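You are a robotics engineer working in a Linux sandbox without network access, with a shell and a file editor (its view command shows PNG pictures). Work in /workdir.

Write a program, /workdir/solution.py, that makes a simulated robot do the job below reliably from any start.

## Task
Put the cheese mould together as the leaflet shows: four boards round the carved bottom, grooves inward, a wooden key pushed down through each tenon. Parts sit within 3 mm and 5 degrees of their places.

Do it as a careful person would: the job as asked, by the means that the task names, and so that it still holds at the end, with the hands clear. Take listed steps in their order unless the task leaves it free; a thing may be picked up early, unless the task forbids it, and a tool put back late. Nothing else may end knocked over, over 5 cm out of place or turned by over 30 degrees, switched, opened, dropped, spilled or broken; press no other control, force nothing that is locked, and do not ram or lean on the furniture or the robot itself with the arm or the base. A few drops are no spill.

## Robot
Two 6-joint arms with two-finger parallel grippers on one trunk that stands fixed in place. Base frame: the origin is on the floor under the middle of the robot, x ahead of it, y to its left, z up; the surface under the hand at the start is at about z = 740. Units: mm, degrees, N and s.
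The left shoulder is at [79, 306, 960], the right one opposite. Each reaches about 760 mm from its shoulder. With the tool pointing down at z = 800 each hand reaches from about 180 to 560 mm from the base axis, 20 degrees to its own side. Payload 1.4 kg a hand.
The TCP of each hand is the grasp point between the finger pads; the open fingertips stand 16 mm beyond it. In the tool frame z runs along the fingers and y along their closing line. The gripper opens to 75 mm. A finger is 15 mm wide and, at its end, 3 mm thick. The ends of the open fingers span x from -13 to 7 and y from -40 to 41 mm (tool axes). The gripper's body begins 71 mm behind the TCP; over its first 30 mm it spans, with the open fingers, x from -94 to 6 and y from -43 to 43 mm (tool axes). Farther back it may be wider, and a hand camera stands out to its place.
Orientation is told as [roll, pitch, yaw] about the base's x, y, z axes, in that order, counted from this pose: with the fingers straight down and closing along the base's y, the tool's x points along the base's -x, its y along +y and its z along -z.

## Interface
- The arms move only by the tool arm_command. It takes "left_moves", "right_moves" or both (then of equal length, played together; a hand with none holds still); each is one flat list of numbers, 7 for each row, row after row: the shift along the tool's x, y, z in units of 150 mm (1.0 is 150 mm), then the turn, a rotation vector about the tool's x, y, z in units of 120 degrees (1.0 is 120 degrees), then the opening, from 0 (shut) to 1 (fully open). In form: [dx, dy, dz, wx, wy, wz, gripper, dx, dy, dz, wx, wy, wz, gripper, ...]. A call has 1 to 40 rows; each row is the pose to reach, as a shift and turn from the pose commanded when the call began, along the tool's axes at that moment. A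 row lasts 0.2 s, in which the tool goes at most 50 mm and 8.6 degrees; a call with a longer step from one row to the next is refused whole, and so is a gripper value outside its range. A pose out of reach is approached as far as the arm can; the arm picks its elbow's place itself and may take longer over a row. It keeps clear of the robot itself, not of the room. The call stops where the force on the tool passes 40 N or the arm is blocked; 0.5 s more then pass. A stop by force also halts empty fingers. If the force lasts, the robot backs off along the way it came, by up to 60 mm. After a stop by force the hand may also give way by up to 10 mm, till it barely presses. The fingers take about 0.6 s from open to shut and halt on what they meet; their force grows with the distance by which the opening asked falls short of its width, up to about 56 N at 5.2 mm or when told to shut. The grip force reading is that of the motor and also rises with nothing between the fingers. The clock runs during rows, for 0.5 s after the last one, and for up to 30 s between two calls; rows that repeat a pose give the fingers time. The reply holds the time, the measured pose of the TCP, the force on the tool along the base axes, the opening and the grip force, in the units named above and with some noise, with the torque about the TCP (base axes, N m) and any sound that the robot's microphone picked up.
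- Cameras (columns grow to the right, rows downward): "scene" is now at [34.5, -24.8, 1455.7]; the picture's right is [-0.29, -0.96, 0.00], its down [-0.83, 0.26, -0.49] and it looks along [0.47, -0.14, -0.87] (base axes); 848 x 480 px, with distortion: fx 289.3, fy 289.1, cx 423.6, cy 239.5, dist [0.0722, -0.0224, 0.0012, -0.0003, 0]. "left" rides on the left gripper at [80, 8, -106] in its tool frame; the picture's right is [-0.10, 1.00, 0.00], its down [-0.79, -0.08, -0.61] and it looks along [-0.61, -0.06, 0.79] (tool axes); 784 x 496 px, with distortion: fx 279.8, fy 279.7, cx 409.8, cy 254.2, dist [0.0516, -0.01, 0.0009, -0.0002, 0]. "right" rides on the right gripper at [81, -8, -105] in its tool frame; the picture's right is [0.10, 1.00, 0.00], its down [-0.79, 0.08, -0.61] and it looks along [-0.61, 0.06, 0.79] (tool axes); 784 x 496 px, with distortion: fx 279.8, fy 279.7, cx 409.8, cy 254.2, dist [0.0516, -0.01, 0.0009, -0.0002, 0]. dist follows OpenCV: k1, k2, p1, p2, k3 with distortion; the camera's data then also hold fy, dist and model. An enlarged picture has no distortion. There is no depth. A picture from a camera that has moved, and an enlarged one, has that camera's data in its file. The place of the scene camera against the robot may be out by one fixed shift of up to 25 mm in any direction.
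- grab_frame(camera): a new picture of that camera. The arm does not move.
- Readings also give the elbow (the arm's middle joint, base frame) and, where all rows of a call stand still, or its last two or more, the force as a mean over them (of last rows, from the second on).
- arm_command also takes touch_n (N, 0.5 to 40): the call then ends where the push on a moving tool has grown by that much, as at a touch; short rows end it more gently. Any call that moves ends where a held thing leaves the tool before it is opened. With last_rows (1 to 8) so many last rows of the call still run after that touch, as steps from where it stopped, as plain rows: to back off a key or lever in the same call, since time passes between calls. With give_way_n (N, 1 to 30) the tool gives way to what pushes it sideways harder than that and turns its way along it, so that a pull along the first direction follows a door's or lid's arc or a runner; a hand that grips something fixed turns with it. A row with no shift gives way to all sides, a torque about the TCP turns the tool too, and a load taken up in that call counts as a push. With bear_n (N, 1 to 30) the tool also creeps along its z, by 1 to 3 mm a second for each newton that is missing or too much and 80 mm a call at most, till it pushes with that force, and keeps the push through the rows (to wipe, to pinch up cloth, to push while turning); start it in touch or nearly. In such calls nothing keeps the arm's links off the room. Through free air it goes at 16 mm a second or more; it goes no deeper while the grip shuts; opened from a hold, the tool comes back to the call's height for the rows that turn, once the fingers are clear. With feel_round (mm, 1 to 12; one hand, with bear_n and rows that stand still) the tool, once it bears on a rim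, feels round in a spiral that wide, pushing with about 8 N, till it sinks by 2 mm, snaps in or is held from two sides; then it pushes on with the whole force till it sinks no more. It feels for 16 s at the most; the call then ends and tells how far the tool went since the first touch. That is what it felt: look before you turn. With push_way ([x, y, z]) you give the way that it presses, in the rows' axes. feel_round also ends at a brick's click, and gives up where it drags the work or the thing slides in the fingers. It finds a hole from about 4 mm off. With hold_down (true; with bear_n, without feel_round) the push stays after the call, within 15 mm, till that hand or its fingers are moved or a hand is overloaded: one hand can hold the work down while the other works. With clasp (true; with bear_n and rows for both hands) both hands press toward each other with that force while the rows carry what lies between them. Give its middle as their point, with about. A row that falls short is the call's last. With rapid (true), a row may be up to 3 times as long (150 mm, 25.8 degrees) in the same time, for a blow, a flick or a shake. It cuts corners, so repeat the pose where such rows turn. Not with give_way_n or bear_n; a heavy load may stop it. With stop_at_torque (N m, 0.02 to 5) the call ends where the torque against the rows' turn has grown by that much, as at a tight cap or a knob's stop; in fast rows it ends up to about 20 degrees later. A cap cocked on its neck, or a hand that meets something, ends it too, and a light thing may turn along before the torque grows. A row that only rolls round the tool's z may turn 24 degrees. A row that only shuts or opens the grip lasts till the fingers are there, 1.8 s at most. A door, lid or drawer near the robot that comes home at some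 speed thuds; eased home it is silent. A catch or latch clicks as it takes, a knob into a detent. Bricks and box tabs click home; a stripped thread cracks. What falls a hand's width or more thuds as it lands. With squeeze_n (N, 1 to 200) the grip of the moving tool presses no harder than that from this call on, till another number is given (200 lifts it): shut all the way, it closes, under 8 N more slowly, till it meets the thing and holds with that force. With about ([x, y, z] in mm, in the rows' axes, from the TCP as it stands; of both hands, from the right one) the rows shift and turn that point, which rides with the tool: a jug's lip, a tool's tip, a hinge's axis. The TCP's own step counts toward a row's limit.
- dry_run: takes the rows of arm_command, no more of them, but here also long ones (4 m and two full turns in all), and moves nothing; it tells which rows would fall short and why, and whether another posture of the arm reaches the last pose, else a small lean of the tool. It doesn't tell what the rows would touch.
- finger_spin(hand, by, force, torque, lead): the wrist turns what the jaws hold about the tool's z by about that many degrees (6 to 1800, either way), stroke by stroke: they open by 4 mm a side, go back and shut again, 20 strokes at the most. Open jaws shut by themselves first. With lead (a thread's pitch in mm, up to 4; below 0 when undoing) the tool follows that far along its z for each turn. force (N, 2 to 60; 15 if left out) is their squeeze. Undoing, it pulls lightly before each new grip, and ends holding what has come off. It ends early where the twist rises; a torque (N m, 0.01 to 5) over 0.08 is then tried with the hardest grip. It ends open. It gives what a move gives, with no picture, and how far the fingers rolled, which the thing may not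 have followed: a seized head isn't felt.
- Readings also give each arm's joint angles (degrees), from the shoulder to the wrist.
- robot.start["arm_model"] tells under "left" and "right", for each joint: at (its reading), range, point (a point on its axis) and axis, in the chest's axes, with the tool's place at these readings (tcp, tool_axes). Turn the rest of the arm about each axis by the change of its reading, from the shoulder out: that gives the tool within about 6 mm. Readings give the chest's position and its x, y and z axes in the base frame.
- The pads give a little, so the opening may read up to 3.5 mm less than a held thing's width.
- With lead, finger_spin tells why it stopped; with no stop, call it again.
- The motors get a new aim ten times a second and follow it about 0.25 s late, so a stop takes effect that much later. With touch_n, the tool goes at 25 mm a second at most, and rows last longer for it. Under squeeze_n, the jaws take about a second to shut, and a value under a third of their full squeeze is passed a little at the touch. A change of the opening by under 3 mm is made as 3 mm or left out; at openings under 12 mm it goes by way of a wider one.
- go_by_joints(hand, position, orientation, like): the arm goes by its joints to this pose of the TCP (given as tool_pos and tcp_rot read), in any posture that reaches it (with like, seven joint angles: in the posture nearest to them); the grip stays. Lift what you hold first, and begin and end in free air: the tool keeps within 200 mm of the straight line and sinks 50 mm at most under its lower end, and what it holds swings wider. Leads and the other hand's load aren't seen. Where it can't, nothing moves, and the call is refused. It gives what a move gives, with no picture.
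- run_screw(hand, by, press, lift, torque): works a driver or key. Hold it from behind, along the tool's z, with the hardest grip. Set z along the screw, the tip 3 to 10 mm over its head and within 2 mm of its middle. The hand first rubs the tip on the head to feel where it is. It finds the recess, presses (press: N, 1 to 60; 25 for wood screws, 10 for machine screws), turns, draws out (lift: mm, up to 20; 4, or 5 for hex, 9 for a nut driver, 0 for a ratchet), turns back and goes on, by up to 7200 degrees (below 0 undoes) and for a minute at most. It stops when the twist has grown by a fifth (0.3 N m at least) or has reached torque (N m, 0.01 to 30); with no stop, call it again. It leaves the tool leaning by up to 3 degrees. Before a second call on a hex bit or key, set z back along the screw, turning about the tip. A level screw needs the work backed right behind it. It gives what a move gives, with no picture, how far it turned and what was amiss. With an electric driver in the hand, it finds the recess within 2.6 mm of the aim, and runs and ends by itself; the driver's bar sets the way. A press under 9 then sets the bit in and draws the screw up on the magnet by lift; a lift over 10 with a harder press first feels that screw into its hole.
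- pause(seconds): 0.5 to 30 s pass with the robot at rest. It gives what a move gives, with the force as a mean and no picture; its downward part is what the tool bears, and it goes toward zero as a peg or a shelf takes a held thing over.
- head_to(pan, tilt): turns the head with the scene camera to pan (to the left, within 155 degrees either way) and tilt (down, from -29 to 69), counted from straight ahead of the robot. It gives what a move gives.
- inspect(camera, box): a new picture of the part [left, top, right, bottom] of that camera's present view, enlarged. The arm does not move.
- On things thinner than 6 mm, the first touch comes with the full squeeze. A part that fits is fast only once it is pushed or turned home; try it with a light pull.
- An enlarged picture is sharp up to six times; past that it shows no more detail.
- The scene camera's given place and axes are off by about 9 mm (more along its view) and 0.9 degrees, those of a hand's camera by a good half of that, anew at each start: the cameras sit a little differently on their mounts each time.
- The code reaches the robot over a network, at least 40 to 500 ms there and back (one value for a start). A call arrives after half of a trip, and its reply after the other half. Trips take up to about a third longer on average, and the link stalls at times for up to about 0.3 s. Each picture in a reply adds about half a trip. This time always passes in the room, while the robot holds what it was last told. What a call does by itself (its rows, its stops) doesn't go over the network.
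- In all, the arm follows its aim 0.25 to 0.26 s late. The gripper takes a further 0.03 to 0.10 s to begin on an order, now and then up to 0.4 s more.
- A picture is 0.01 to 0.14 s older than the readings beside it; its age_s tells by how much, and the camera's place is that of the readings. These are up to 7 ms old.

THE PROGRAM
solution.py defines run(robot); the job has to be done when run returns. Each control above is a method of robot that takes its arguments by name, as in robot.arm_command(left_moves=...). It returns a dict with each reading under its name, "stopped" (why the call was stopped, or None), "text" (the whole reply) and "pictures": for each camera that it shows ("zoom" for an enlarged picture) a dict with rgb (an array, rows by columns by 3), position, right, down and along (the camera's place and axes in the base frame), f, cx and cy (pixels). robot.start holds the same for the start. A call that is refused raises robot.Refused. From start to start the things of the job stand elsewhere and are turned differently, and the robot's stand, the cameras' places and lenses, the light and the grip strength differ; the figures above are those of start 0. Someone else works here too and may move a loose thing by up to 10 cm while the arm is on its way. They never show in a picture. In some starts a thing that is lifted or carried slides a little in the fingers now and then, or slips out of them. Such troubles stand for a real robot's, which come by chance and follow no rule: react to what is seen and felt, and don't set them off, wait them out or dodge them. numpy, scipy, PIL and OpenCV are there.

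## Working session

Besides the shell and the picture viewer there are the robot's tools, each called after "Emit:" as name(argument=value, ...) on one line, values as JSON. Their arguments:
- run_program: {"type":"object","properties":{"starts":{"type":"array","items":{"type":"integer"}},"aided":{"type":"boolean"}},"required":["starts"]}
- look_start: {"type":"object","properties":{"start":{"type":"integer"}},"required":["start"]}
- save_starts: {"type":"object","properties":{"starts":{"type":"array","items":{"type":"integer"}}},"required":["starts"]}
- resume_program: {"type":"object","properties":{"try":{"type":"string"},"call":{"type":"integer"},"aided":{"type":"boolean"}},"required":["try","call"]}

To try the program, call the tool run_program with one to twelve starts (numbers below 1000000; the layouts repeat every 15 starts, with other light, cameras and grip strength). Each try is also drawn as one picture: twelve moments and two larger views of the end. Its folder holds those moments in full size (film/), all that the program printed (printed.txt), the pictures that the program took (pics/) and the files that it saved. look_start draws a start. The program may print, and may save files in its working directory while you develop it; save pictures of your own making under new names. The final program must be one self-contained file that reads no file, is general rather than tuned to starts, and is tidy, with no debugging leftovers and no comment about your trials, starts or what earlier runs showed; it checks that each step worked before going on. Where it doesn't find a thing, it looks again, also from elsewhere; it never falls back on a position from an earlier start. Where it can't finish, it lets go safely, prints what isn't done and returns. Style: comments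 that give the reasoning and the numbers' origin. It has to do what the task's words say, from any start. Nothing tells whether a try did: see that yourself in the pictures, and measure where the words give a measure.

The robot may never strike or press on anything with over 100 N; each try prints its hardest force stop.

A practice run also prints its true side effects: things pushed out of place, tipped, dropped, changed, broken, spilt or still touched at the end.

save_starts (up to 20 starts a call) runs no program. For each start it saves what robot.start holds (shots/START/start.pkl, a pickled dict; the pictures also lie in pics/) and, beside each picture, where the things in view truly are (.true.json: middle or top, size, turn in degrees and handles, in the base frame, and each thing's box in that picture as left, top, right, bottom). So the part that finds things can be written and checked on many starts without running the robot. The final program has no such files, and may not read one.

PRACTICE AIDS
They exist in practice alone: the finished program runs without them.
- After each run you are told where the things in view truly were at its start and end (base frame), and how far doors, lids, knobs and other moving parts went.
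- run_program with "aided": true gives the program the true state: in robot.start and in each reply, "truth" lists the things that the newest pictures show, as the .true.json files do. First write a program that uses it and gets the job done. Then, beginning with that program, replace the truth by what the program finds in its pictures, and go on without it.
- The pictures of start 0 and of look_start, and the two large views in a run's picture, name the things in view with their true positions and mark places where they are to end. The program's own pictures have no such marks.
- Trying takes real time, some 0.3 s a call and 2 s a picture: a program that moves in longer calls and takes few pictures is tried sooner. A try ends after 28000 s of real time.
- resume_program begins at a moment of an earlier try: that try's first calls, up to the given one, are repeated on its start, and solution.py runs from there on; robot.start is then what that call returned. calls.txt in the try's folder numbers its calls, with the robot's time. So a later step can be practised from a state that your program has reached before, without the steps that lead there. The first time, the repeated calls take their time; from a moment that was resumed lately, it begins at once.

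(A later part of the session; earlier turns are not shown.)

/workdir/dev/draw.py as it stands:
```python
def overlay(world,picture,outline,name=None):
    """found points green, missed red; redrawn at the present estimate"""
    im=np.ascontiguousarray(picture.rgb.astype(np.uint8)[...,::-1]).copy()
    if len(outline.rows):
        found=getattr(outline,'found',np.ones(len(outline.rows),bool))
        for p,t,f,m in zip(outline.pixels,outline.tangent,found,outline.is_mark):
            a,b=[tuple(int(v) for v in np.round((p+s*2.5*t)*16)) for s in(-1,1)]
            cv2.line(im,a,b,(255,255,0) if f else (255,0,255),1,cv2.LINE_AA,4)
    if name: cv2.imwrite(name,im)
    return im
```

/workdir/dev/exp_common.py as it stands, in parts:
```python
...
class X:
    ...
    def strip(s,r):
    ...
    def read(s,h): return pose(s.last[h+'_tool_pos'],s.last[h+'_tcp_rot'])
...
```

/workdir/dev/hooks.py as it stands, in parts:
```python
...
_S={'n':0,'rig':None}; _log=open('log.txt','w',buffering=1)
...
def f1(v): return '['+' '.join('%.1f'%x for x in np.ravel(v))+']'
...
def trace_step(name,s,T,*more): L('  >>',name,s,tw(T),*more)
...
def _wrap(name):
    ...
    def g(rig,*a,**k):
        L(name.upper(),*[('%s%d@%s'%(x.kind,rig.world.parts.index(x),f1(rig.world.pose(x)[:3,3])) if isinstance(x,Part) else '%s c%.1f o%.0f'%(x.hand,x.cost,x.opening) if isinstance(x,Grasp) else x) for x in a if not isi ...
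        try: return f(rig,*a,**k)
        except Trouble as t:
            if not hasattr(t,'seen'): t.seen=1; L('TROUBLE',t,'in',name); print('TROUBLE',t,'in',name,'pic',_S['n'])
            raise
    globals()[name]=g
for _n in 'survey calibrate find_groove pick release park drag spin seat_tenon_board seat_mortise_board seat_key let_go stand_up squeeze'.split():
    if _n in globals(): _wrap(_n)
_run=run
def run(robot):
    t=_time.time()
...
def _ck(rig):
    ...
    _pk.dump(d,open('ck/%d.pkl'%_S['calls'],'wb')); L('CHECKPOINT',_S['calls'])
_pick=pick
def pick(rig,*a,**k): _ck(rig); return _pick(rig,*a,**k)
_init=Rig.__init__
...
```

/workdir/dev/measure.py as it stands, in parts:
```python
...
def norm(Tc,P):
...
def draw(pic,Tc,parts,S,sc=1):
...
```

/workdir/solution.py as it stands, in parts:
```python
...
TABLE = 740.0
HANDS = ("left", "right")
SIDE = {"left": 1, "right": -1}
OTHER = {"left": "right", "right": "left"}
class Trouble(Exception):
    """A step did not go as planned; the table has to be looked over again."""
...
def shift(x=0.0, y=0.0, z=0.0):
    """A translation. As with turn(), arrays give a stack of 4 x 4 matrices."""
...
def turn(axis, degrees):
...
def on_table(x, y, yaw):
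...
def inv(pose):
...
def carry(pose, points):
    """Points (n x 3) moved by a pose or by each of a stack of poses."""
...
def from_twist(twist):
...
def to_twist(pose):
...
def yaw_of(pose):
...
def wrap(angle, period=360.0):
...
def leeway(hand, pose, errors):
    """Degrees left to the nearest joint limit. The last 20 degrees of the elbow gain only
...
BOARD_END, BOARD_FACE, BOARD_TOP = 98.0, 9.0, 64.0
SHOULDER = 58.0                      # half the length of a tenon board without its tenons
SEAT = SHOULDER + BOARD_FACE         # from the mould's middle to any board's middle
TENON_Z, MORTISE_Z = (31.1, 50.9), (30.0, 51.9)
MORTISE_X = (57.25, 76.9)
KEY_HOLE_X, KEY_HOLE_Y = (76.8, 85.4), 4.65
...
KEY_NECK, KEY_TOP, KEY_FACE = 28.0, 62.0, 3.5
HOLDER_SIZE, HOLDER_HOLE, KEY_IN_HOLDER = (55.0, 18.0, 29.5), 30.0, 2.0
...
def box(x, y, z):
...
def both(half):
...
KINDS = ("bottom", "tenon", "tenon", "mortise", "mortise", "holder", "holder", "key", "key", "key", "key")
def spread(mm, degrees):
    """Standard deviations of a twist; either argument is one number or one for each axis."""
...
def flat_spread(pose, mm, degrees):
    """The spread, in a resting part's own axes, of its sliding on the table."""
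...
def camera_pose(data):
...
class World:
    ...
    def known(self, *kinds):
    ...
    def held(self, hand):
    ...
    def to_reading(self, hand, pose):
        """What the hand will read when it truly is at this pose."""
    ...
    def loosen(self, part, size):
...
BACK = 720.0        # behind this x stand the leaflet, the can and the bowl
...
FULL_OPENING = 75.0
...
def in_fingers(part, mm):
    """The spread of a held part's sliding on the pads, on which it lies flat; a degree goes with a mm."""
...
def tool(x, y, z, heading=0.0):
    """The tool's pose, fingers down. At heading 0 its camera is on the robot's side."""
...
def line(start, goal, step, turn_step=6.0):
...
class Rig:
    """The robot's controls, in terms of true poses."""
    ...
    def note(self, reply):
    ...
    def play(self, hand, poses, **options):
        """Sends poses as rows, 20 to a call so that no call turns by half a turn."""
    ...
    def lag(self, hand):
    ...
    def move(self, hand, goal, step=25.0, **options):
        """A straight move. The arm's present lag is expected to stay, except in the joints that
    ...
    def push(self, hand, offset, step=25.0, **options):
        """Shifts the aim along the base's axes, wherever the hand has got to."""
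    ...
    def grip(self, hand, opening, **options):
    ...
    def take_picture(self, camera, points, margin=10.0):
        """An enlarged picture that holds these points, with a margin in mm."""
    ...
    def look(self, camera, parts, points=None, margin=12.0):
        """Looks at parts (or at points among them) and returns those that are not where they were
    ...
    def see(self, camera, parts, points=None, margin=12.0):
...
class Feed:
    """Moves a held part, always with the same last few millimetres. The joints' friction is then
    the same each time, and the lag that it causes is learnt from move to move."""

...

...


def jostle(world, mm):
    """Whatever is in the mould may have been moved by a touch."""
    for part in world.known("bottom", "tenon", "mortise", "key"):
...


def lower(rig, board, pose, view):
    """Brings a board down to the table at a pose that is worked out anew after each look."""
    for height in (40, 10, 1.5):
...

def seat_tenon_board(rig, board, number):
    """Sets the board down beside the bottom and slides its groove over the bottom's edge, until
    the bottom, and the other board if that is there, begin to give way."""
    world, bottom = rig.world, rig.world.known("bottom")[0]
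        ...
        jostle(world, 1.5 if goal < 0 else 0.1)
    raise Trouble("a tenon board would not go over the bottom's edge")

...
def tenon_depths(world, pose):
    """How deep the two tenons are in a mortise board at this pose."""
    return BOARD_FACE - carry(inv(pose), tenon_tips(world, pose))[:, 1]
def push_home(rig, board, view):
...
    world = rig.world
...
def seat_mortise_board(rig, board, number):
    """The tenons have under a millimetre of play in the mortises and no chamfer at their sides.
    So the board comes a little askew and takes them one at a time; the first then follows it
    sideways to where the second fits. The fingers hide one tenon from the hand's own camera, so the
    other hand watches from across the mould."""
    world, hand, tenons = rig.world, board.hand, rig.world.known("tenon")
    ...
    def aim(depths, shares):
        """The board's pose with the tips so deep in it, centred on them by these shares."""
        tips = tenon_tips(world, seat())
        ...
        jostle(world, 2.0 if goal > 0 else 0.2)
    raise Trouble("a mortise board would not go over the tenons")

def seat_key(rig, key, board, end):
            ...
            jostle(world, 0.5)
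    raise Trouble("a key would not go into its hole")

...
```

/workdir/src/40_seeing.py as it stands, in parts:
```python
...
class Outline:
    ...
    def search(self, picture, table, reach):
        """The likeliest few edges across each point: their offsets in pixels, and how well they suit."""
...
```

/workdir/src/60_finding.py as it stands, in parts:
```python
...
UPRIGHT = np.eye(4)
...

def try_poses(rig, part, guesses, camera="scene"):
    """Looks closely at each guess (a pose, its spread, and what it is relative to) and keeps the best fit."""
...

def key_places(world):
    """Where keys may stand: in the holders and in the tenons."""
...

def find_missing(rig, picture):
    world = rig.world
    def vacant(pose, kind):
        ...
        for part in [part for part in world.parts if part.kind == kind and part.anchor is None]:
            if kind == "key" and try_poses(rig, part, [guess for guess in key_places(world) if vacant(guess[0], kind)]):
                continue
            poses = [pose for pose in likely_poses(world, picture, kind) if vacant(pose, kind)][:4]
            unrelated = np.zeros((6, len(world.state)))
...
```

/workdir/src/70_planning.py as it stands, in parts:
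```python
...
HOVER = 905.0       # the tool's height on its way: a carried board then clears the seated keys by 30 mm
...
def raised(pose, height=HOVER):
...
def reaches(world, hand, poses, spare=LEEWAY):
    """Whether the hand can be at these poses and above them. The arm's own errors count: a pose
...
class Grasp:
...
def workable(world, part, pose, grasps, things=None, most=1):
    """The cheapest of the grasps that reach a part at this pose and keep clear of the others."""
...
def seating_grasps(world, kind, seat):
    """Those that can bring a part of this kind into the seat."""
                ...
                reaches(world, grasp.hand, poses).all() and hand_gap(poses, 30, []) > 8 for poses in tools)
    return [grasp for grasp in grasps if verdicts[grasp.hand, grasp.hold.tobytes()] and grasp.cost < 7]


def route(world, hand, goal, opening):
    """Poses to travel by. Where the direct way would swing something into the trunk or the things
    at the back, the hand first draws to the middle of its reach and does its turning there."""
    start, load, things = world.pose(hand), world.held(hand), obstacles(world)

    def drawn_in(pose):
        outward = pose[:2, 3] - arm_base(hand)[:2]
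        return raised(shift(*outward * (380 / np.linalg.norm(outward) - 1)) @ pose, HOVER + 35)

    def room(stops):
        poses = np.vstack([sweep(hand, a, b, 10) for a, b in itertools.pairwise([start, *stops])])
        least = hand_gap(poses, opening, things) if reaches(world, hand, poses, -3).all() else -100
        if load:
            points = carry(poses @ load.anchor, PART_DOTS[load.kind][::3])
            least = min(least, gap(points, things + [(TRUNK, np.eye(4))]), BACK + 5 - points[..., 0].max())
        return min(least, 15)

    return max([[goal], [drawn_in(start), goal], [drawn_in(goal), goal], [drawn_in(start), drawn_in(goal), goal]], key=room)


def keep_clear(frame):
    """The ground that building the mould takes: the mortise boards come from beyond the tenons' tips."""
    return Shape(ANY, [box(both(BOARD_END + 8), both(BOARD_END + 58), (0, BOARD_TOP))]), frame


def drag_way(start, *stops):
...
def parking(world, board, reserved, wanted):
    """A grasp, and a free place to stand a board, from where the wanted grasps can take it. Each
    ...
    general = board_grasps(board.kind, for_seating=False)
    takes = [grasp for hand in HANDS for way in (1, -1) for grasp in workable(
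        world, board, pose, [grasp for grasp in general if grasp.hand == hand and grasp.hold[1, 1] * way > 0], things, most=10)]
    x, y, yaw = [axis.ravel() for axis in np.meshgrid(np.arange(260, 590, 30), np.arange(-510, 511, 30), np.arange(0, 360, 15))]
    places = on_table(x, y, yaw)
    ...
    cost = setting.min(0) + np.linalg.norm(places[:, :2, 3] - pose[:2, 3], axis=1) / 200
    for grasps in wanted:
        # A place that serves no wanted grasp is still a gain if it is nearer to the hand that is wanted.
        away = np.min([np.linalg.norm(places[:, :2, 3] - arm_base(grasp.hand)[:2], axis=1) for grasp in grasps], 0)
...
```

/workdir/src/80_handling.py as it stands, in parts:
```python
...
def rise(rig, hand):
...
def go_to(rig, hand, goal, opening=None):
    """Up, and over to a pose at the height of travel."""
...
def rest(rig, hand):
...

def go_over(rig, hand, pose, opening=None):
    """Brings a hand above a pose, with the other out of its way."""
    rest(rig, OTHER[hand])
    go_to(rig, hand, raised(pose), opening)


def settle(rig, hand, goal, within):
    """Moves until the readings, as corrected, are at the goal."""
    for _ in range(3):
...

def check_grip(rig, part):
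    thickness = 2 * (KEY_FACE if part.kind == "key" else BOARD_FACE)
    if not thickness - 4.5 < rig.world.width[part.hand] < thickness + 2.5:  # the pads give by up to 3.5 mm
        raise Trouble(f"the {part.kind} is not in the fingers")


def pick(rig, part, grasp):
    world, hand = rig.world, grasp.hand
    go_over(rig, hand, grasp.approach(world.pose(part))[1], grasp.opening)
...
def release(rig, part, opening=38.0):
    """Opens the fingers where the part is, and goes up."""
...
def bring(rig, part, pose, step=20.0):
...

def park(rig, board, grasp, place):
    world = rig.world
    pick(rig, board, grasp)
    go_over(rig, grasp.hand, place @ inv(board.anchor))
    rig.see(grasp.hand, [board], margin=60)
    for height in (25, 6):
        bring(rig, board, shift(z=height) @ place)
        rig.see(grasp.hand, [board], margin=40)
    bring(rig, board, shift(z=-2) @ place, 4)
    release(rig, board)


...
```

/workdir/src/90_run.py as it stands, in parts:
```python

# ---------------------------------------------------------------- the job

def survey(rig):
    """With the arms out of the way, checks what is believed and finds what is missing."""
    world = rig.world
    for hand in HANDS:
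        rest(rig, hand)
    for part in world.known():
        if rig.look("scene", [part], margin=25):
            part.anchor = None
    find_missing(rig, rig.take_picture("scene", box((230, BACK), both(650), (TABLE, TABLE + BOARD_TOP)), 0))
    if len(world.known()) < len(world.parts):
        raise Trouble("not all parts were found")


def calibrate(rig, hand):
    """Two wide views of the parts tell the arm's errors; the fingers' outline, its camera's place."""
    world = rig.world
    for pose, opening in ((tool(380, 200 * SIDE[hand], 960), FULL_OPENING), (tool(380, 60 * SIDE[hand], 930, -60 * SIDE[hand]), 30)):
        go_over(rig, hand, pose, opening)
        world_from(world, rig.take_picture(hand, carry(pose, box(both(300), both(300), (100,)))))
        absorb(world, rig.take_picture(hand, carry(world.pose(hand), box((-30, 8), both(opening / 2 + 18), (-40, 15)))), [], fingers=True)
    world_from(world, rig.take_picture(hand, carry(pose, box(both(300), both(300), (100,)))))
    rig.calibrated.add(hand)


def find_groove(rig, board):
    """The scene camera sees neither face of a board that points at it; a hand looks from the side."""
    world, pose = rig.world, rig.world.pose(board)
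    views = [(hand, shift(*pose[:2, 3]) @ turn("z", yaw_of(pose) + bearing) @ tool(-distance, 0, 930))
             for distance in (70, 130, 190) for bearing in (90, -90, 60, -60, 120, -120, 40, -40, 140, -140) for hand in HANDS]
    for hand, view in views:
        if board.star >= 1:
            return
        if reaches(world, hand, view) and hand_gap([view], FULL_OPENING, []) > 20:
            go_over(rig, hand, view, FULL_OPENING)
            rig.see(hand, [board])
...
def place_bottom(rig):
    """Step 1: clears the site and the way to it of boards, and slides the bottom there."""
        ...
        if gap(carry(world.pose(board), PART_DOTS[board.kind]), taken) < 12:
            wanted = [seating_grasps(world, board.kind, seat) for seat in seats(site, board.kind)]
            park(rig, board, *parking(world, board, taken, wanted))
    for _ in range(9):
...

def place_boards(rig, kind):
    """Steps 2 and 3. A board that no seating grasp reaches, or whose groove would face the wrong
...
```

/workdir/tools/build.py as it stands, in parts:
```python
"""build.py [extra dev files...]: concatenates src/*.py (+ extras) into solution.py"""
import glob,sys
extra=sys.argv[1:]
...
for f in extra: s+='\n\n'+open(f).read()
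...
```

View /workdir/runs/019_start17/film.png

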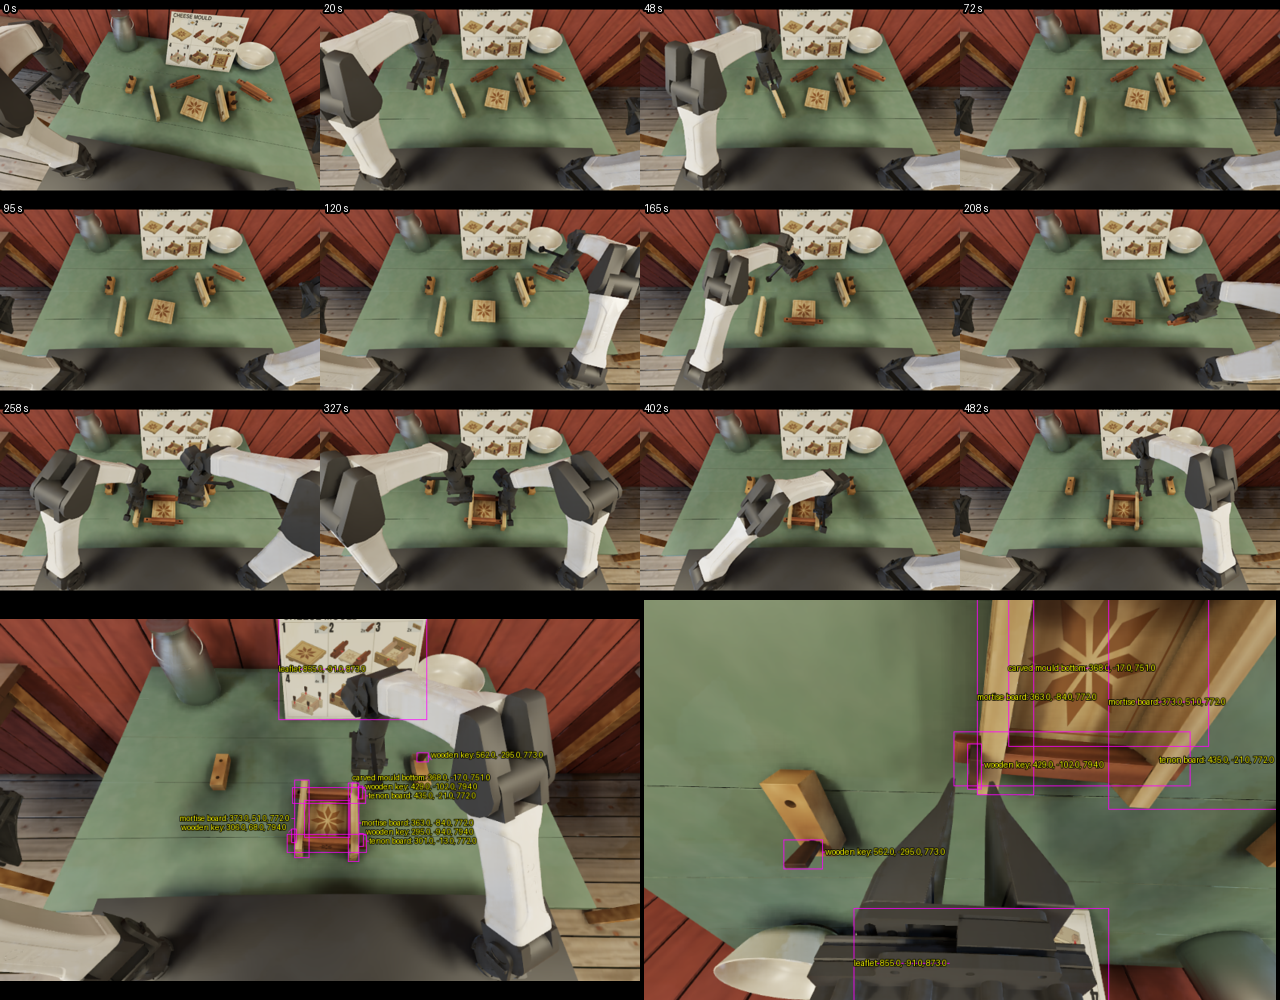

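```bash
cd /workdir; python3 - <<'E'
import re,glob,numpy as np
for f in sorted(glob.glob('runs/01[6-9]*/log.txt')):
    step='';prev=''
    for l in open(f):
        if l[0].isupper() and not l.startswith('CHECK'): step=l.split()[0]
        m=re.search(r'lag \[(.*?)\]',l)
        if m:
            v=np.array(m[1].split(),float)
            if np.hypot(*v[:2])>7 and step not in('DRAG','SPIN') and float(re.search(r'\[(.*?)\]',l)[1].split()[2])>800: print(f[5:16],step,l.strip())
E
sed -n 368,376p runs/019_start17/calls.txt; cat dev/t_plan.py; awk '/SEAT_MORTISE/{f=1} /PICK key/{f=0} f' runs/019_start17/log.txt | grep ">>" | cut -c1-150
```

```text
019_start17 SEAT_KEY mv left 3 t420 [565.4 310.0 911.4] lag [15.9 2.9 4.6] F [-14.9 -1.1 -3.9] w 6.4
368 417.9 s arm_command
369 418.1 s inspect
370 419.5 s arm_command
371 423.0 s arm_command
372 423.1 s inspect
373 424.2 s arm_command
374 424.3 s inspect
375 425.5 s arm_command
376 425.6 s inspect
import sys; __name__='x'
exec(open('/workdir/dev/t_fit.py').read())
def layout(s):
    import json
    st=pickle.load(open(f'/workdir/shots/{s}/start.pkl','rb')); T={}
    for f in glob.glob(f'/workdir/shots/{s}/pics/*.true.json'):
        d=json.load(open(f))
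        for e in (d if isinstance(d,list) else d.get('things',d)): T[(e['name'],tuple(e['centre']))]=e
    w=World(st)
    for k,pose in true_parts(list(T.values())):
        part=next(p for p in w.parts if p.kind==k and p.anchor is None); w.put(part,pose,spread(.1,.1))
    return w
def desc(g):
    z=g.take[:3,2]; return '%s(c%.1f p%.0f l%.0f o%.0f)'%(g.hand[0],g.cost,np.degrees(np.arcsin(abs(z[0]))),np.degrees(np.arcsin(abs(z[1]))),g.opening)
for s in map(int,sys.argv[1:]):
    w=layout(s); t=time.time(); site,way=choose_site(w); out=['y%.0f n%d'%(site[1,3],len(way))]
    taken=[keep_clear(site)]+[(SHAPES['bottom'],p) for p in way[::2]]
    bottom=w.known('bottom')[0]
    try:
        for b in w.known('tenon','mortise'):
            if gap(carry(w.pose(b),PART_DOTS[b.kind]),taken)<12:
                g,pl=parking(w,b,taken,[seating_grasps(w,b.kind,x) for x in seats(site,b.kind)]); b.anchor=pl; out.append('clear %s %s>%.0f,%.0f'%(b.kind[0],desc(g),*pl[:2,3]))
        bottom.anchor=site
        for kind in('tenon','mortise'):
            B=w.known(kind); S=seats(site,kind); G=[seating_grasps(w,kind,x) for x in S]
            C={(i,j):workable(w,B[i],w.pose(B[i]),G[j]) for i in(0,1) for j in(0,1)}
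            perm=min([((0,0),(1,1)),((0,1),(1,0))],key=lambda p:sum(C[k][0].cost if C[k] else 15 for k in p))
            for i,j in sorted(perm,key=lambda k:not C[k]):
                for hop in range(3):
                    g=workable(w,B[i],w.pose(B[i]),G[j])
                    if g: break
                    g,pl=parking(w,B[i],taken[:1],[G[j]]); B[i].anchor=pl; out.append('PARK%d[%d] %s>%.0f,%.0f,%.0f'%(j,len(G[j]),desc(g),*pl[:2,3],yaw_of(pl)))
                out.append('%s%d %s'%(kind[0].upper(),j,desc(g[0]))); B[i].anchor=S[j]
        for k in w.known('key'):
            side=np.sign(k.anchor[1,3]-np.mean([h.anchor[1,3] for h in w.known('holder')]))
            seat=site@shift(67,81*side,23); g=workable(w,k,w.pose(k),seating_grasps(w,'key',seat),obstacles(w,[k])); out.append('K%.1f'%g[0].cost if g else 'K NONE')
    except (Trouble,TypeError) as e: out.append(str(e))
    print(s,'t%.0f'%(time.time()-t),'; '.join(out),flush=True)
  >> mortise [-30.  -21.8] [-1.2 -66.3 0.5][-0.0 -0.2 -3.5] [-1.4 -0.3]
  >> mortise [-25.7 -18.2] [-0.9 -62.4 0.0][-0.0 -0.1 -3.1] [-1.3 -0.3]
  >> mortise [-15.3  -7.7] [-0.8 -52.0 -0.1][-0.1 -0.1 -3.2] [-0.8  0.2]
  >> mortise [-10.1  -2.3] [-0.6 -46.8 -0.2][-0.2 0.0 -3.2] [-0.7  0.2]
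  >> mortise [-5.4  2.3] [0.3 -42.1 0.2][-0.1 0.1 -3.2] [-1.4 -0.5]
  >> mortise [1.2 9. ] [-0.0 -35.5 -0.1][-0.3 0.0 -3.2] [-0.7  0.1]
  >> mortise [14.6 14.5] [-0.8 -26.2 -0.1][-0.4 -0.1 0.3] [ 0.4 -0.3]
  >> mortise [26.3 26.4] [-0.2 -14.3 -0.3][-0.4 -0.0 0.5] [-0.3 -0.8]
  >> mortise [38.1 38.5] [-0.7 -2.5 -0.2][-0.5 -0.0 0.5] [ 0.1 -0.8]
  >> home [-0.   0.3] [0.0 0.0 0.0][0.0 0.0 0.0] [array([39.4, 39.5])]
  >> home [1.6 1.3] [0.0 0.0 0.0][0.0 0.0 0.0] [array([39.2, 39.4])]
  >> mortise [-22.2 -30.1] [-3.7 -66.7 1.4][-0.1 0.1 -2.8] [1.9 0.9]
  >> mortise [-17.1 -25.4] [0.0 -62.0 0.4][-0.2 -0.0 -3.0] [-1.7 -2.6]
  >> mortise [ -9. -17.] [-2.2 -53.6 0.4][-0.2 -0.0 -2.8] [1.  0.2]
  >> mortise [ -4.1 -12.3] [-1.1 -48.8 0.4][-0.2 -0.0 -2.9] [ 0.1 -0.7]
  >> mortise [ 2.1 -6.2] [-0.9 -42.6 0.5][-0.3 0.0 -2.8] [ 0.2 -0.6]
  >> mortise [8.1 0.2] [-1.5 -36.2 0.3][-0.2 0.0 -2.7] [0.6 0.4]
  >> mortise [9.7 1.6] [-1.4 -34.7 0.3][-0.2 0.0 -2.8] [0.5 0.3]
  >> mortise [15.  13.9] [-0.9 -25.7 0.7][0.2 -0.1 0.3] [-0.2  0.3]
  >> mortise [25.6 26. ] [-0.6 -14.6 0.1][-0.2 0.0 0.9] [-0.6 -0.3]
  >> mortise [37.2 37. ] [-0.9 -3.1 0.2][-0.0 0.0 0.7] [-0.6 -0.5]
  >> home [0.1 0.4 0. ] [0.0 0.0 0.0][0.0 0.0 0.0] [array([39.1, 40. ]), array([39.5, 39.1])]
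  >> home [1.9 1.8 1. ] [0.0 0.0 0.0][0.0 0.0 0.0] [array([39.8, 40.6]), array([39.5, 38.5])]
  >> home [2.7 1.8 1.5] [0.0 0.0 0.0][0.0 0.0 0.0] [array([39.8, 40.4]), array([39.4, 38.9])]
```

```bash
cd /workdir; cp -r src /tmp/src_019; cat > src/55_mould.py <<'E'


# ---------------------------------------------------------------- the mould
# It is built where both arms reach it with their fingers straight down: the tenon boards near and
# far, the mortise boards left and right.

SEAT_TURNS = {"tenon": (90, -90), "mortise": (0, 180)}
# How far from its seat (x, y, z and angle) a part has begun to go in, and how far it counts as home.
# The latter is the job's 3 mm and 5 degrees, less the pictures' error; a tenon board may still
# slide along its groove, as the mortise boards will centre it.
ENTERED = {"tenon": (25, 7, 8, 8), "mortise": (8, 46, 8, 8), "key": (4, 4, KEY_NECK, 20)}
AT_HOME = {"tenon": (6, 2.2, 2.2, 3), "mortise": (2.5, 2.2, 2.2, 3), "key": (2, 2, 2.2, 4)}


def mould_frame(world):
    """The bottom's pose, with that one of its four like ways round which faces the robot."""
    pose = world.pose(world.known("bottom")[0])
    return pose @ turn("z", wrap(yaw_of(pose), 90) - yaw_of(pose))


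def board_places(frame, kind):
    return [frame @ turn("z", angle) @ shift(y=-SEAT) for angle in SEAT_TURNS[kind]]


class Seat:
    """A place for a part, given in the frame of the part that bears it."""

    def __init__(self, world, kind, base, place):
        self.world, self.kind, self.base, self.place = world, kind, base, place

    def pose(self, part=None):
        """A key may be either way round; the way nearer to the part's own is taken."""
        pose = self.world.pose(self.base) @ self.place
        flipped = part and self.kind == "key" and pose[:3, 0] @ self.world.pose(part)[:3, 0] < 0
        return pose @ turn("z", 180) if flipped else pose

    def offset(self, part):
        """The part's shift from the seat along the seat's axes, and its angle to it."""
        twist = to_twist(inv(self.pose(part)) @ self.world.pose(part))
        turned = twist[3:5] if self.base.kind == "holder" else twist[3:]  # a holder's holes are round
        return np.r_[twist[:3], np.degrees(np.linalg.norm(turned))]

    def has(self, part, limits=ENTERED):
        return np.all(abs(self.offset(part)) < limits[self.kind])

    def sitter(self, limits=ENTERED):
        return next((part for part in self.world.known(self.kind) if not part.hand and self.has(part, limits)), None)


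def seats(world, kind):
    """The mould's seats for a kind of part, as far as what bears them is there."""
    if kind == "key":  # its head's shoulders rest on the tenon
        return [Seat(world, kind, board, shift(x, 0, TENON_Z[1] - KEY_NECK) @ turn("z", 90))
                for board in in_mould(world, "tenon") for x in both(np.mean(KEY_HOLE_X))]
    return [Seat(world, kind, bottom, inv(world.pose(bottom)) @ place)
            for bottom in world.known("bottom") for place in board_places(mould_frame(world), kind)]


def holder_seats(world):
    return [Seat(world, "key", holder, shift(x, 0, KEY_IN_HOLDER) @ turn("z", 90))
            for holder in world.known("holder") for x in both(HOLDER_HOLE)]


def in_mould(world, *kinds):
    return [seat.sitter() for kind in kinds for seat in seats(world, kind) if seat.sitter()]


def is_upright(pose):
    return pose[2, 2] > 0.9


def undone(world):
    """What the job still lacks, in words."""
    lacks = {kind: KINDS.count(kind) - sum(bool(seat.sitter(AT_HOME)) for seat in seats(world, kind)) for kind in AT_HOME}
    return [f"{count} of the {kind}{'s' if kind == 'key' else ' boards'}" for kind, count in lacks.items() if count]
E
python3 - <<'E'
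def sub(f,a,b):
    s=open(f).read(); assert s.count(a)==1,(f,a,s.count(a)); open(f,'w').write(s.replace(a,b))
s=open('src/60_finding.py').read()
a=s.index('def key_places('); b=s.index('def find_missing')
s=s[:a]+s[b:]
s=s.replace('''            if kind == "key" and try_poses(rig, part, [guess for guess in key_places(world) if vacant(guess[0], kind)]):
                continue
''','''            holes = [seat for seat in holder_seats(world) + seats(world, "key") if kind == "key" and not seat.sitter()]
            if try_poses(rig, part, [(seat.pose(), spread(0.7, (2, 2, 12)), world.part(seat.base)[1]) for seat in holes], picture.camera):
                continue
''').replace('def try_poses(rig, part, guesses, camera="scene")','def try_poses(rig, part, guesses, camera)')
open('src/60_finding.py','w').write(s)
sub('src/70_planning.py','''    return [grasp for grasp in grasps if verdicts[grasp.hand, grasp.hold.tobytes()] and grasp.cost < 7]''',
'''    return [grasp for grasp in grasps if verdicts[grasp.hand, grasp.hold.tobytes()] and grasp.cost < 7]


def next_errand(world, kind):
    """The part to seat next, its seat, and the grasp that takes it there (None if there is none).
    A part that has begun to go in comes first. The others are shared out among the seats at the
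    least cost; a hand should keep to its own side, so as to carry nothing over the mould."""
    open_seats = [seat for seat in seats(world, kind) if not seat.sitter(AT_HOME)]
    if not open_seats:
        return None
    begun = [seat for seat in open_seats if seat.sitter()][:1]
    parts = [seat.sitter() for seat in begun] or [part for part in world.known(kind) if part not in in_mould(world, kind)]
    if not parts:
        raise Trouble(f"a {kind} is missing")
    options = {}
    for seat in begun or open_seats:
        aside = (seat.pose() - mould_frame(world))[1, 3]
        wanted = [replace(grasp, cost=grasp.cost + 2 * (SIDE[grasp.hand] * aside < -40))
                  for grasp in seating_grasps(world, kind, seat.pose())]
        for part in parts:
            options[part, seat] = next(iter(workable(world, part, world.pose(part), wanted)), None)

    def cost(pair):
        return options[pair].cost if options[pair] else 15

    pairs = min((list(zip(parts, order)) for order in itertools.permutations(begun or open_seats)), key=lambda pairs: sum(map(cost, pairs)))
    part, seat = min(pairs, key=cost)
    return part, seat, options[part, seat]''')

# handling
s=open('src/80_handling.py').read()
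s=s.replace('''def go_over(rig, hand, pose, opening=None):
    """Brings a hand above a pose, with the other out of its way."""
    rest(rig, OTHER[hand])
    go_to(rig, hand, raised(pose), opening)
''','''def go_over(rig, hand, pose, opening=None):
    """Brings a hand above a pose, with the other out of its way. Before it goes down, the scene
    camera checks that nothing has been moved meanwhile."""
    rest(rig, OTHER[hand])
    go_to(rig, hand, raised(pose), opening)
    for part in rig.look("scene", [part for part in rig.world.known() if not part.hand]):
        rig.see("scene", [part], margin=25)
''')
s=s.replace('''def check_grip(rig, part):
    thickness = 2 * (KEY_FACE if part.kind == "key" else BOARD_FACE)
    if not thickness - 4.5 < rig.world.width[part.hand] < thickness + 2.5:  # the pads give by up to 3.5 mm
        raise Trouble(f"the {part.kind} is not in the fingers")


def pick(rig, part, grasp):''','''def is_gripped(world, part):
    thickness = 2 * (KEY_FACE if part.kind == "key" else BOARD_FACE)
    return thickness - 4.5 < world.width[part.hand] < thickness + 2.5  # the pads give by up to 3.5 mm


def check_grip(rig, part):
    if not is_gripped(rig.world, part):
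        raise Trouble(f"the {part.kind} is not in the fingers")


def take(rig, part, grasp):''')
s=s.replace('''    check_grip(rig, part)
    rig.push(hand, (0, 0, 45), step=12)
    rig.see(hand, [part], margin=20)
''','''    check_grip(rig, part)


def lift(rig, part):
    rig.push(part.hand, (0, 0, 45), step=12)
    check_grip(rig, part)
    rig.see(part.hand, [part], margin=20)
''')
s=s.replace('''def park(rig, board, grasp, place):
    world = rig.world
    pick(rig, board, grasp)
    go_over(rig, grasp.hand, place @ inv(board.anchor))
    rig.see(grasp.hand, [board], margin=60)
    for height in (25, 6):
        bring(rig, board, shift(z=height) @ place)
        rig.see(grasp.hand, [board], margin=40)
    bring(rig, board, shift(z=-2) @ place, 4)
    release(rig, board)
''','''def set_down(rig, board, place):
    go_over(rig, board.hand, place @ inv(board.anchor))
    for height in (25, 6, -2):
        rig.look(board.hand, [board], margin=50)
        check_grip(rig, board)
        bring(rig, board, shift(z=height) @ place, 20 if height > 0 else 4)
    release(rig, board)


def park(rig, board, reserved, wanted):
    grasp, place = parking(rig.world, board, reserved, wanted)
    if not board.hand:
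        take(rig, board, grasp)
        lift(rig, board)
    set_down(rig, board, place)
''')
open('src/80_handling.py','w').write(s)
sub('src/70_planning.py','''    takes = [grasp for hand in HANDS for way in (1, -1) for grasp in workable(
        world, board, pose, [grasp for grasp in general if grasp.hand == hand and grasp.hold[1, 1] * way > 0], things, most=10)]
''','''    if board.hand:
        takes = [Grasp(board.hand, inv(board.anchor), inv(board.anchor), 0, 0)]
    else:
        takes = [grasp for hand in HANDS for way in (1, -1) for grasp in workable(
            world, board, pose, [grasp for grasp in general if grasp.hand == hand and grasp.hold[1, 1] * way > 0], things, most=10)]
''')
sub('src/70_planning.py','''    for grasps in wanted:
''','''    for grasps in filter(None, wanted):
''')
E
cat > src/85_seating.py <<'E'


# ---------------------------------------------------------------- seating the parts
# A move ends nearly as far off, by chance, as the joints have play. So each joint is tried, looked
# at, and tried again; a miss only nudges the loose parts along by a few millimetres.

TENON_DEPTH = BOARD_END - SHOULDER  # how deep a tenon is in its mortise when the shoulder is met


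class Feed:
    """Moves a held part, always with the same last few millimetres. The joints' friction is then
    the same each time, and the lag that it causes is learnt from move to move."""

    def __init__(self, rig, part, back):
        self.rig, self.part, self.back = rig, part, shift(*back)
        self.lag, self.gains = rig.lag(part.hand), itertools.chain((1, 0.7, 0.5), itertools.repeat(0.35))

    def to(self, pose, learn=True):
        rig, hand = self.rig, self.part.hand
        goal = rig.world.to_reading(hand, pose @ inv(self.part.anchor))
        aim = goal @ self.lag
        rig.play(hand, line(rig.aim[hand], self.back @ aim, 6, 2) + line(self.back @ aim, aim, 2))
        check_grip(rig, self.part)
        if learn:
            self.lag = self.lag @ from_twist(to_twist(inv(rig.world.read[hand]) @ goal) * next(self.gains))


def jostle(world, mm):
    """Whatever is in the mould may have been moved by a touch."""
    for part in world.known("bottom", "tenon", "mortise", "key"):
        if not part.hand and np.linalg.norm((world.pose(part) - mould_frame(world))[:2, 3]) < 125:
            world.loosen(part, flat_spread(UPRIGHT, mm, mm / 2))


def lower(rig, board, pose, view):
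    """Brings a board down to the table at a pose that is worked out anew after each look."""
    for height in (40, 10, 1.5):
        view()
        bring(rig, board, shift(z=height) @ pose(), 20 if height > 5 else 4)


def seat_tenon_board(rig, board, seat):
    """Sets the board down beside the bottom and slides its groove over the bottom's edge, until
    the bottom, and the other board if that is there, begin to give way."""
    world = rig.world
    boards = [board] + in_mould(world, "tenon")

    def view():
        rig.see(board.hand, [seat.base, *boards])

    def out(part):
        return np.linalg.norm((world.pose(part) - mould_frame(world))[:2, 3]) - SEAT

    if not seat.has(board):
        go_over(rig, board.hand, seat.pose() @ shift(y=-24) @ inv(board.anchor))
        lower(rig, board, lambda: seat.pose() @ shift(y=-24), view)
    feed = Feed(rig, board, -7 * seat.pose()[:3, 1])
    for attempt, goal in enumerate([-15, -7] + [2.5] * 6):
        view()
        trace_step("tenon", np.round([out(part) for part in boards], 1), inv(seat.pose()) @ world.pose(board))
        if max(map(out, boards)) < 0.5 and abs(seat.offset(board)[0]) < 2:
            return release(rig, board)
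        feed.to(seat.pose() @ shift(0, goal, -0.2 * attempt))  # a board that is too high would push the bottom away
        jostle(world, 1.5 if goal > 0 else 0.1)
    raise Trouble("a tenon board would not go over the bottom's edge")


def tenon_tips(world, pose):
    """The middles of the two tenons' tips that point at a mortise board at this pose."""
    tips = [carry(world.pose(board), [(end * BOARD_END, 0, np.mean(TENON_Z)) for end in (1, -1)]) for board in world.known("tenon")]
    return np.array([pair[np.linalg.norm(pair - pose[:3, 3], axis=1).argmin()] for pair in tips])


def tenon_depths(world, pose):
    """How deep the two tenons are in a mortise board at this pose."""
    return BOARD_FACE - carry(inv(pose), tenon_tips(world, pose))[:, 1]


def push_home(rig, board, view):
    """The keys need the mortise boards home to within a millimetre, which the pictures barely tell.
    So the board is pushed on until the whole mould gives way."""
    world = rig.world
    others = in_mould(world, "tenon", "mortise")
    ahead, before = world.pose(board)[:3, 1], [world.pose(other)[:3, 3] for other in others]
    for _ in range(6):
        rig.push(board.hand, 3 * ahead, 2)
        jostle(world, 2.0)
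        view()
        moved = [(world.pose(other)[:3, 3] - start) @ ahead for other, start in zip(others, before)]
        trace_step("home", np.round(moved, 1), np.eye(4), [tenon_depths(world, world.pose(o)).round(1) for o in [board] + in_mould(world, "mortise")])
        if min(moved, default=0) > 1.2:
            break
    release(rig, board)


def seat_mortise_board(rig, board, seat):
    """The tenons have under a millimetre of play in the mortises and no chamfer at their sides.
    So the board comes a little askew and takes them one at a time; the first then follows it
    sideways to where the second fits. The fingers hide one tenon from the hand's own camera, so the
    other hand watches from across the mould."""
    world, hand, tenons = rig.world, board.hand, rig.world.known("tenon")
    lead = 8.0
    ends = np.sign(carry(inv(seat.pose()), tenon_tips(world, seat.pose()))[:, 0])
    mortises = np.array([(end * np.mean(MORTISE_X), BOARD_FACE, np.mean(MORTISE_Z)) for end in ends])

    def aim(depths, shares):
        """The board's pose with the tips so deep in it, centred on them by these shares."""
        tips = tenon_tips(world, seat.pose())
        yaw = np.degrees(np.arctan2(*(ends @ tips)[1::-1]) + np.arcsin(ends @ depths / (2 * SEAT)))
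        offsets = carry(turn("z", yaw), mortises - np.outer(depths, (0, 1, 0)))
        return shift(z=-0.2) @ on_table(*np.average(tips - offsets, 0, shares)[:2], yaw)

    def view():
        points = np.vstack([carry(world.pose(board), board.shape.corners), carry(seat.pose(), box(both(80), (40,), (50,)))])
        for camera in (OTHER[hand], hand):
            rig.see(camera, [board, *tenons], points, 15)

    first = np.arange(2) == np.argmax(tenon_depths(world, seat.pose()))
    if not seat.has(board):
        go_over(rig, hand, aim(-22 - lead * ~first, first) @ inv(board.anchor))
    lookout = tool(*(seat.pose() @ (0, 200, 0, 1))[:2], HOVER, yaw_of(seat.pose()) - 90) @ turn("y", -10)
    go_to(rig, OTHER[hand], lookout, FULL_OPENING)
    if not seat.has(board):
        lower(rig, board, lambda: aim(-22 - lead * ~first, first), view)
    feed, goals = Feed(rig, board, -7 * seat.pose()[:3, 1]), itertools.chain((-14, -7, -2.5), itertools.repeat(2.7))
    for _ in range(30):
        view()
        depths = tenon_depths(world, world.pose(board))
        trace_step("mortise", depths.round(1), inv(seat.pose()) @ world.pose(board), (carry(inv(world.pose(board)), tenon_tips(world, seat.pose()))[:, 0] - mortises[:, 0]).round(1))
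        inside, goal = depths > 1.2, next(goals)
        if depths.min() > TENON_DEPTH - 3.5:
            return push_home(rig, board, view)
        if inside.all():
            feed.to(aim(np.full(2, min(depths.min() + 13, TENON_DEPTH + 1)), (1, 1)))
        elif inside.any():
            feed.to(aim(goal + lead * inside, ~inside))
        else:
            # Misses push a tenon back; then the other one goes first.
            first = np.arange(2) == np.argmax(tenon_depths(world, seat.pose()) + 5 * first)
            feed.to(aim(goal - lead * ~first, first))
        jostle(world, 2.0 if goal > 0 else 0.2)
    raise Trouble("a mortise board would not go over the tenons")


def seat_key(rig, key, seat):
    """The key is pointed across its width, but not across its thickness. If it lands beside the
    hole, it is lifted and tried again."""
    world, hand = rig.world, key.hand
    rim = KEY_NECK  # its height over the seat when its tip is level with the hole's rim

    def over(height):
        return seat.pose(key) @ shift(z=height)

    def view():
        points = np.vstack([over(rim)[:3, 3], carry(world.pose(key), [(0, 0, 0), (0, 0, 45)])])
        rig.see(hand, [key, seat.base], points, 35)

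    if not seat.has(key):
        # Of its two ways round, that one is taken which leaves the hand's camera on the robot's side.
        ways = [seat.pose() @ turn("z", way) @ inv(key.anchor) for way in (0, 180)]
        go_over(rig, hand, max(ways, key=lambda way: leeway(hand, way, 0)))
        for height in (rim + 45, rim + 28):
            view()
            bring(rig, key, over(height))
    # It comes down a little slantwise along the mortise board, so that all joints are kept moving.
    feed, goals = Feed(rig, key, over(0)[:3, :3] @ (2.5, 0, 12)), iter((rim + 16, rim + 9, rim + 3))
    for _ in range(20):
        view()
        height, angle = seat.offset(key)[2:]
        trace_step("key", 0, inv(over(0)) @ world.pose(key))
        if height < 1.0 and angle < 2:
            return release(rig, key, 20)
        if height < rim - 2:
            bring(rig, key, over(max(height - 14, -2.5)), 4)
        elif height < rim + 1:
            rig.push(hand, (0, 0, 8), 4)
            feed.to(over(rim + 3))
        elif goal := next(goals, None):
            feed.to(over(goal))
        else:
            feed.to(over(rim - 4.5), learn=False)
        if seat.offset(key)[2] < rim + 1:
            world.loosen(key, in_fingers(key, 0.5))
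            jostle(world, 0.5)
    raise Trouble("a key would not go into its hole")


SEATING = {"tenon": seat_tenon_board, "mortise": seat_mortise_board, "key": seat_key}
E
python3 - <<'E'
s=open('/workdir/src/90_run.py').read()
a=s.index('def calibrate'); b=s.index('def place_boards')
mid=s[a:b].replace("seats(site, board.kind)]\n            park(rig, board, *parking(world, board, taken, wanted))","board_places(site, board.kind)]\n            park(rig, board, taken, wanted)")
s='''

# ---------------------------------------------------------------- the job

def secure(rig):
    """After trouble: forgets what has left the fingers, lets go of what stands, and lifts the hands."""
    world = rig.world
    for hand in HANDS:
        if part := world.held(hand):
            rig.grip(hand, 0)
            if not is_gripped(world, part):
                part.anchor = part.hand = None
            elif part.kind == "key":
                if any(seat.has(part) and seat.offset(part)[2] < KEY_NECK - 6 for seat in seats(world, "key") + holder_seats(world)):
                    release(rig, part, 20)
            elif world.pose(part)[2, 3] < TABLE + 4:
                release(rig, part)
        rise(rig, hand)


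def survey(rig):
    """With the arms out of the way, checks what is believed and finds what is missing."""
    world = rig.world
    for hand in HANDS:
        if not world.held(hand):
            rest(rig, hand)
    for part in world.known():
        if not part.hand and rig.look("scene", [part], margin=25):
            part.anchor = None
    if len(world.known()) < len(world.parts):
        find_missing(rig, rig.take_picture("scene", box((230, BACK), both(650), (TABLE, TABLE + BOARD_TOP)), 0))
    if len(world.known()) < len(world.parts):
        raise Trouble("not all parts were found")


'''+mid+'''def place_all(rig, kind):
    """Steps 2 to 4. A board that no seating grasp reaches, or whose groove would face the wrong
    way, is first stood somewhere else."""
    world = rig.world
    for _ in range(10):
        if not (errand := next_errand(world, kind)):
            return
        part, seat, grasp = errand
        if grasp:
            take(rig, part, grasp)
            if not seat.has(part):
                lift(rig, part)
            SEATING[kind](rig, part, seat)
        elif kind != "key" and not seat.has(part):
            park(rig, part, [keep_clear(mould_frame(world))], [seating_grasps(world, kind, seat.pose())])
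        else:
            raise Trouble(f"no hand can take a {kind} to its seat")
    raise Trouble(f"a {kind} would not stay in its seat")


def unload(rig, part):
    """Finds a place for what a hand still holds after trouble."""
    world = rig.world
    if part.kind != "key":
        return park(rig, part, [keep_clear(mould_frame(world))], [])
    for seat in seats(world, "key") + holder_seats(world):
        tools = seat.pose() @ turn("z", np.array([0, 180])) @ inv(part.anchor)
        if not seat.sitter() and reaches(world, part.hand, tools).any():
            return seat_key(rig, part, seat)
    raise Trouble("no hole for the key in the hand")


def work(rig):
    """The leaflet's steps, from wherever things stand. Each step's parts lock those of the one before."""
    world = rig.world
    for part in filter(None, map(world.held, HANDS)):
        unload(rig, part)
    for hand in HANDS:
        if hand not in rig.calibrated:
            calibrate(rig, hand)
    for board in world.known("tenon", "mortise"):
        if board not in in_mould(world, board.kind):
            find_groove(rig, board)
    if not in_mould(world, "tenon"):
        place_bottom(rig)
    for kind, lock in (("tenon", "mortise"), ("mortise", "key")):
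        if not in_mould(world, lock):
            place_all(rig, kind)
    place_all(rig, "key")


def run(robot):
    rig = Rig(robot)
    rig.note(robot.head_to(pan=0, tilt=60))
    rig.world.head = camera_pose(robot.grab_frame(camera="scene")["pictures"]["scene"])
    for _ in range(5):
        try:
            secure(rig)
            survey(rig)
            if not undone(rig.world):
                print("The mould is together.")
                return
            work(rig)
        except Trouble as trouble:
            print(f"Looking again: {trouble}.")
    print("Not in place:", ", ".join(undone(rig.world)))
'''
open('/workdir/src/90_run.py','w').write(s)
h=open('/workdir/dev/hooks.py').read()
h=h.replace("'survey calibrate find_groove pick release park","'secure survey unload calibrate find_groove take lift set_down release park").replace("_pick=pick\ndef pick(rig,*a,**k): _ck(rig); return _pick(rig,*a,**k)","_pick=take\ndef take(rig,*a,**k): _ck(rig); return _pick(rig,*a,**k)\n_sec=secure\ndef secure(rig): _ck(rig); return _sec(rig)")
h=h.replace("if isinstance(x,Grasp) else x)","if isinstance(x,Grasp) else f1(x.pose()[:3,3]) if isinstance(x,Seat) else x)").replace("; print('TROUBLE',t,'in',name,'pic',_S['n'])","; print('in',name,'pic',_S['n'],end=': ')")
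h=h.replace("_run=run\n","SEATING={k:globals()[v.__name__] for k,v in SEATING.items()}\n_run=run\n")
open('/workdir/dev/hooks.py','w').write(h)
E
python3 tools/build.py dev/hooks.py; python3 -m pyflakes solution.py 2>/dev/null | head; du -sh runs; df -h /workdir | tail -1
```

```text
1911 lines
2.1G	runs
/dev/vda        252G  4.1G   78G   5% /
```

```bash
cd /workdir; sed -i "/^exec(open('\/workdir\/dev\/draw.py').read())/d" dev/hooks.py; cat > tools/dev.sh <<'E'
#!/bin/sh
cd /workdir; python3 tools/build.py dev/draw.py dev/hooks.py "$@"
E
chmod +x tools/dev.sh; tools/dev.sh; rm -rf runs/00* runs/01[0-5]*
```

```text
1922 lines
```

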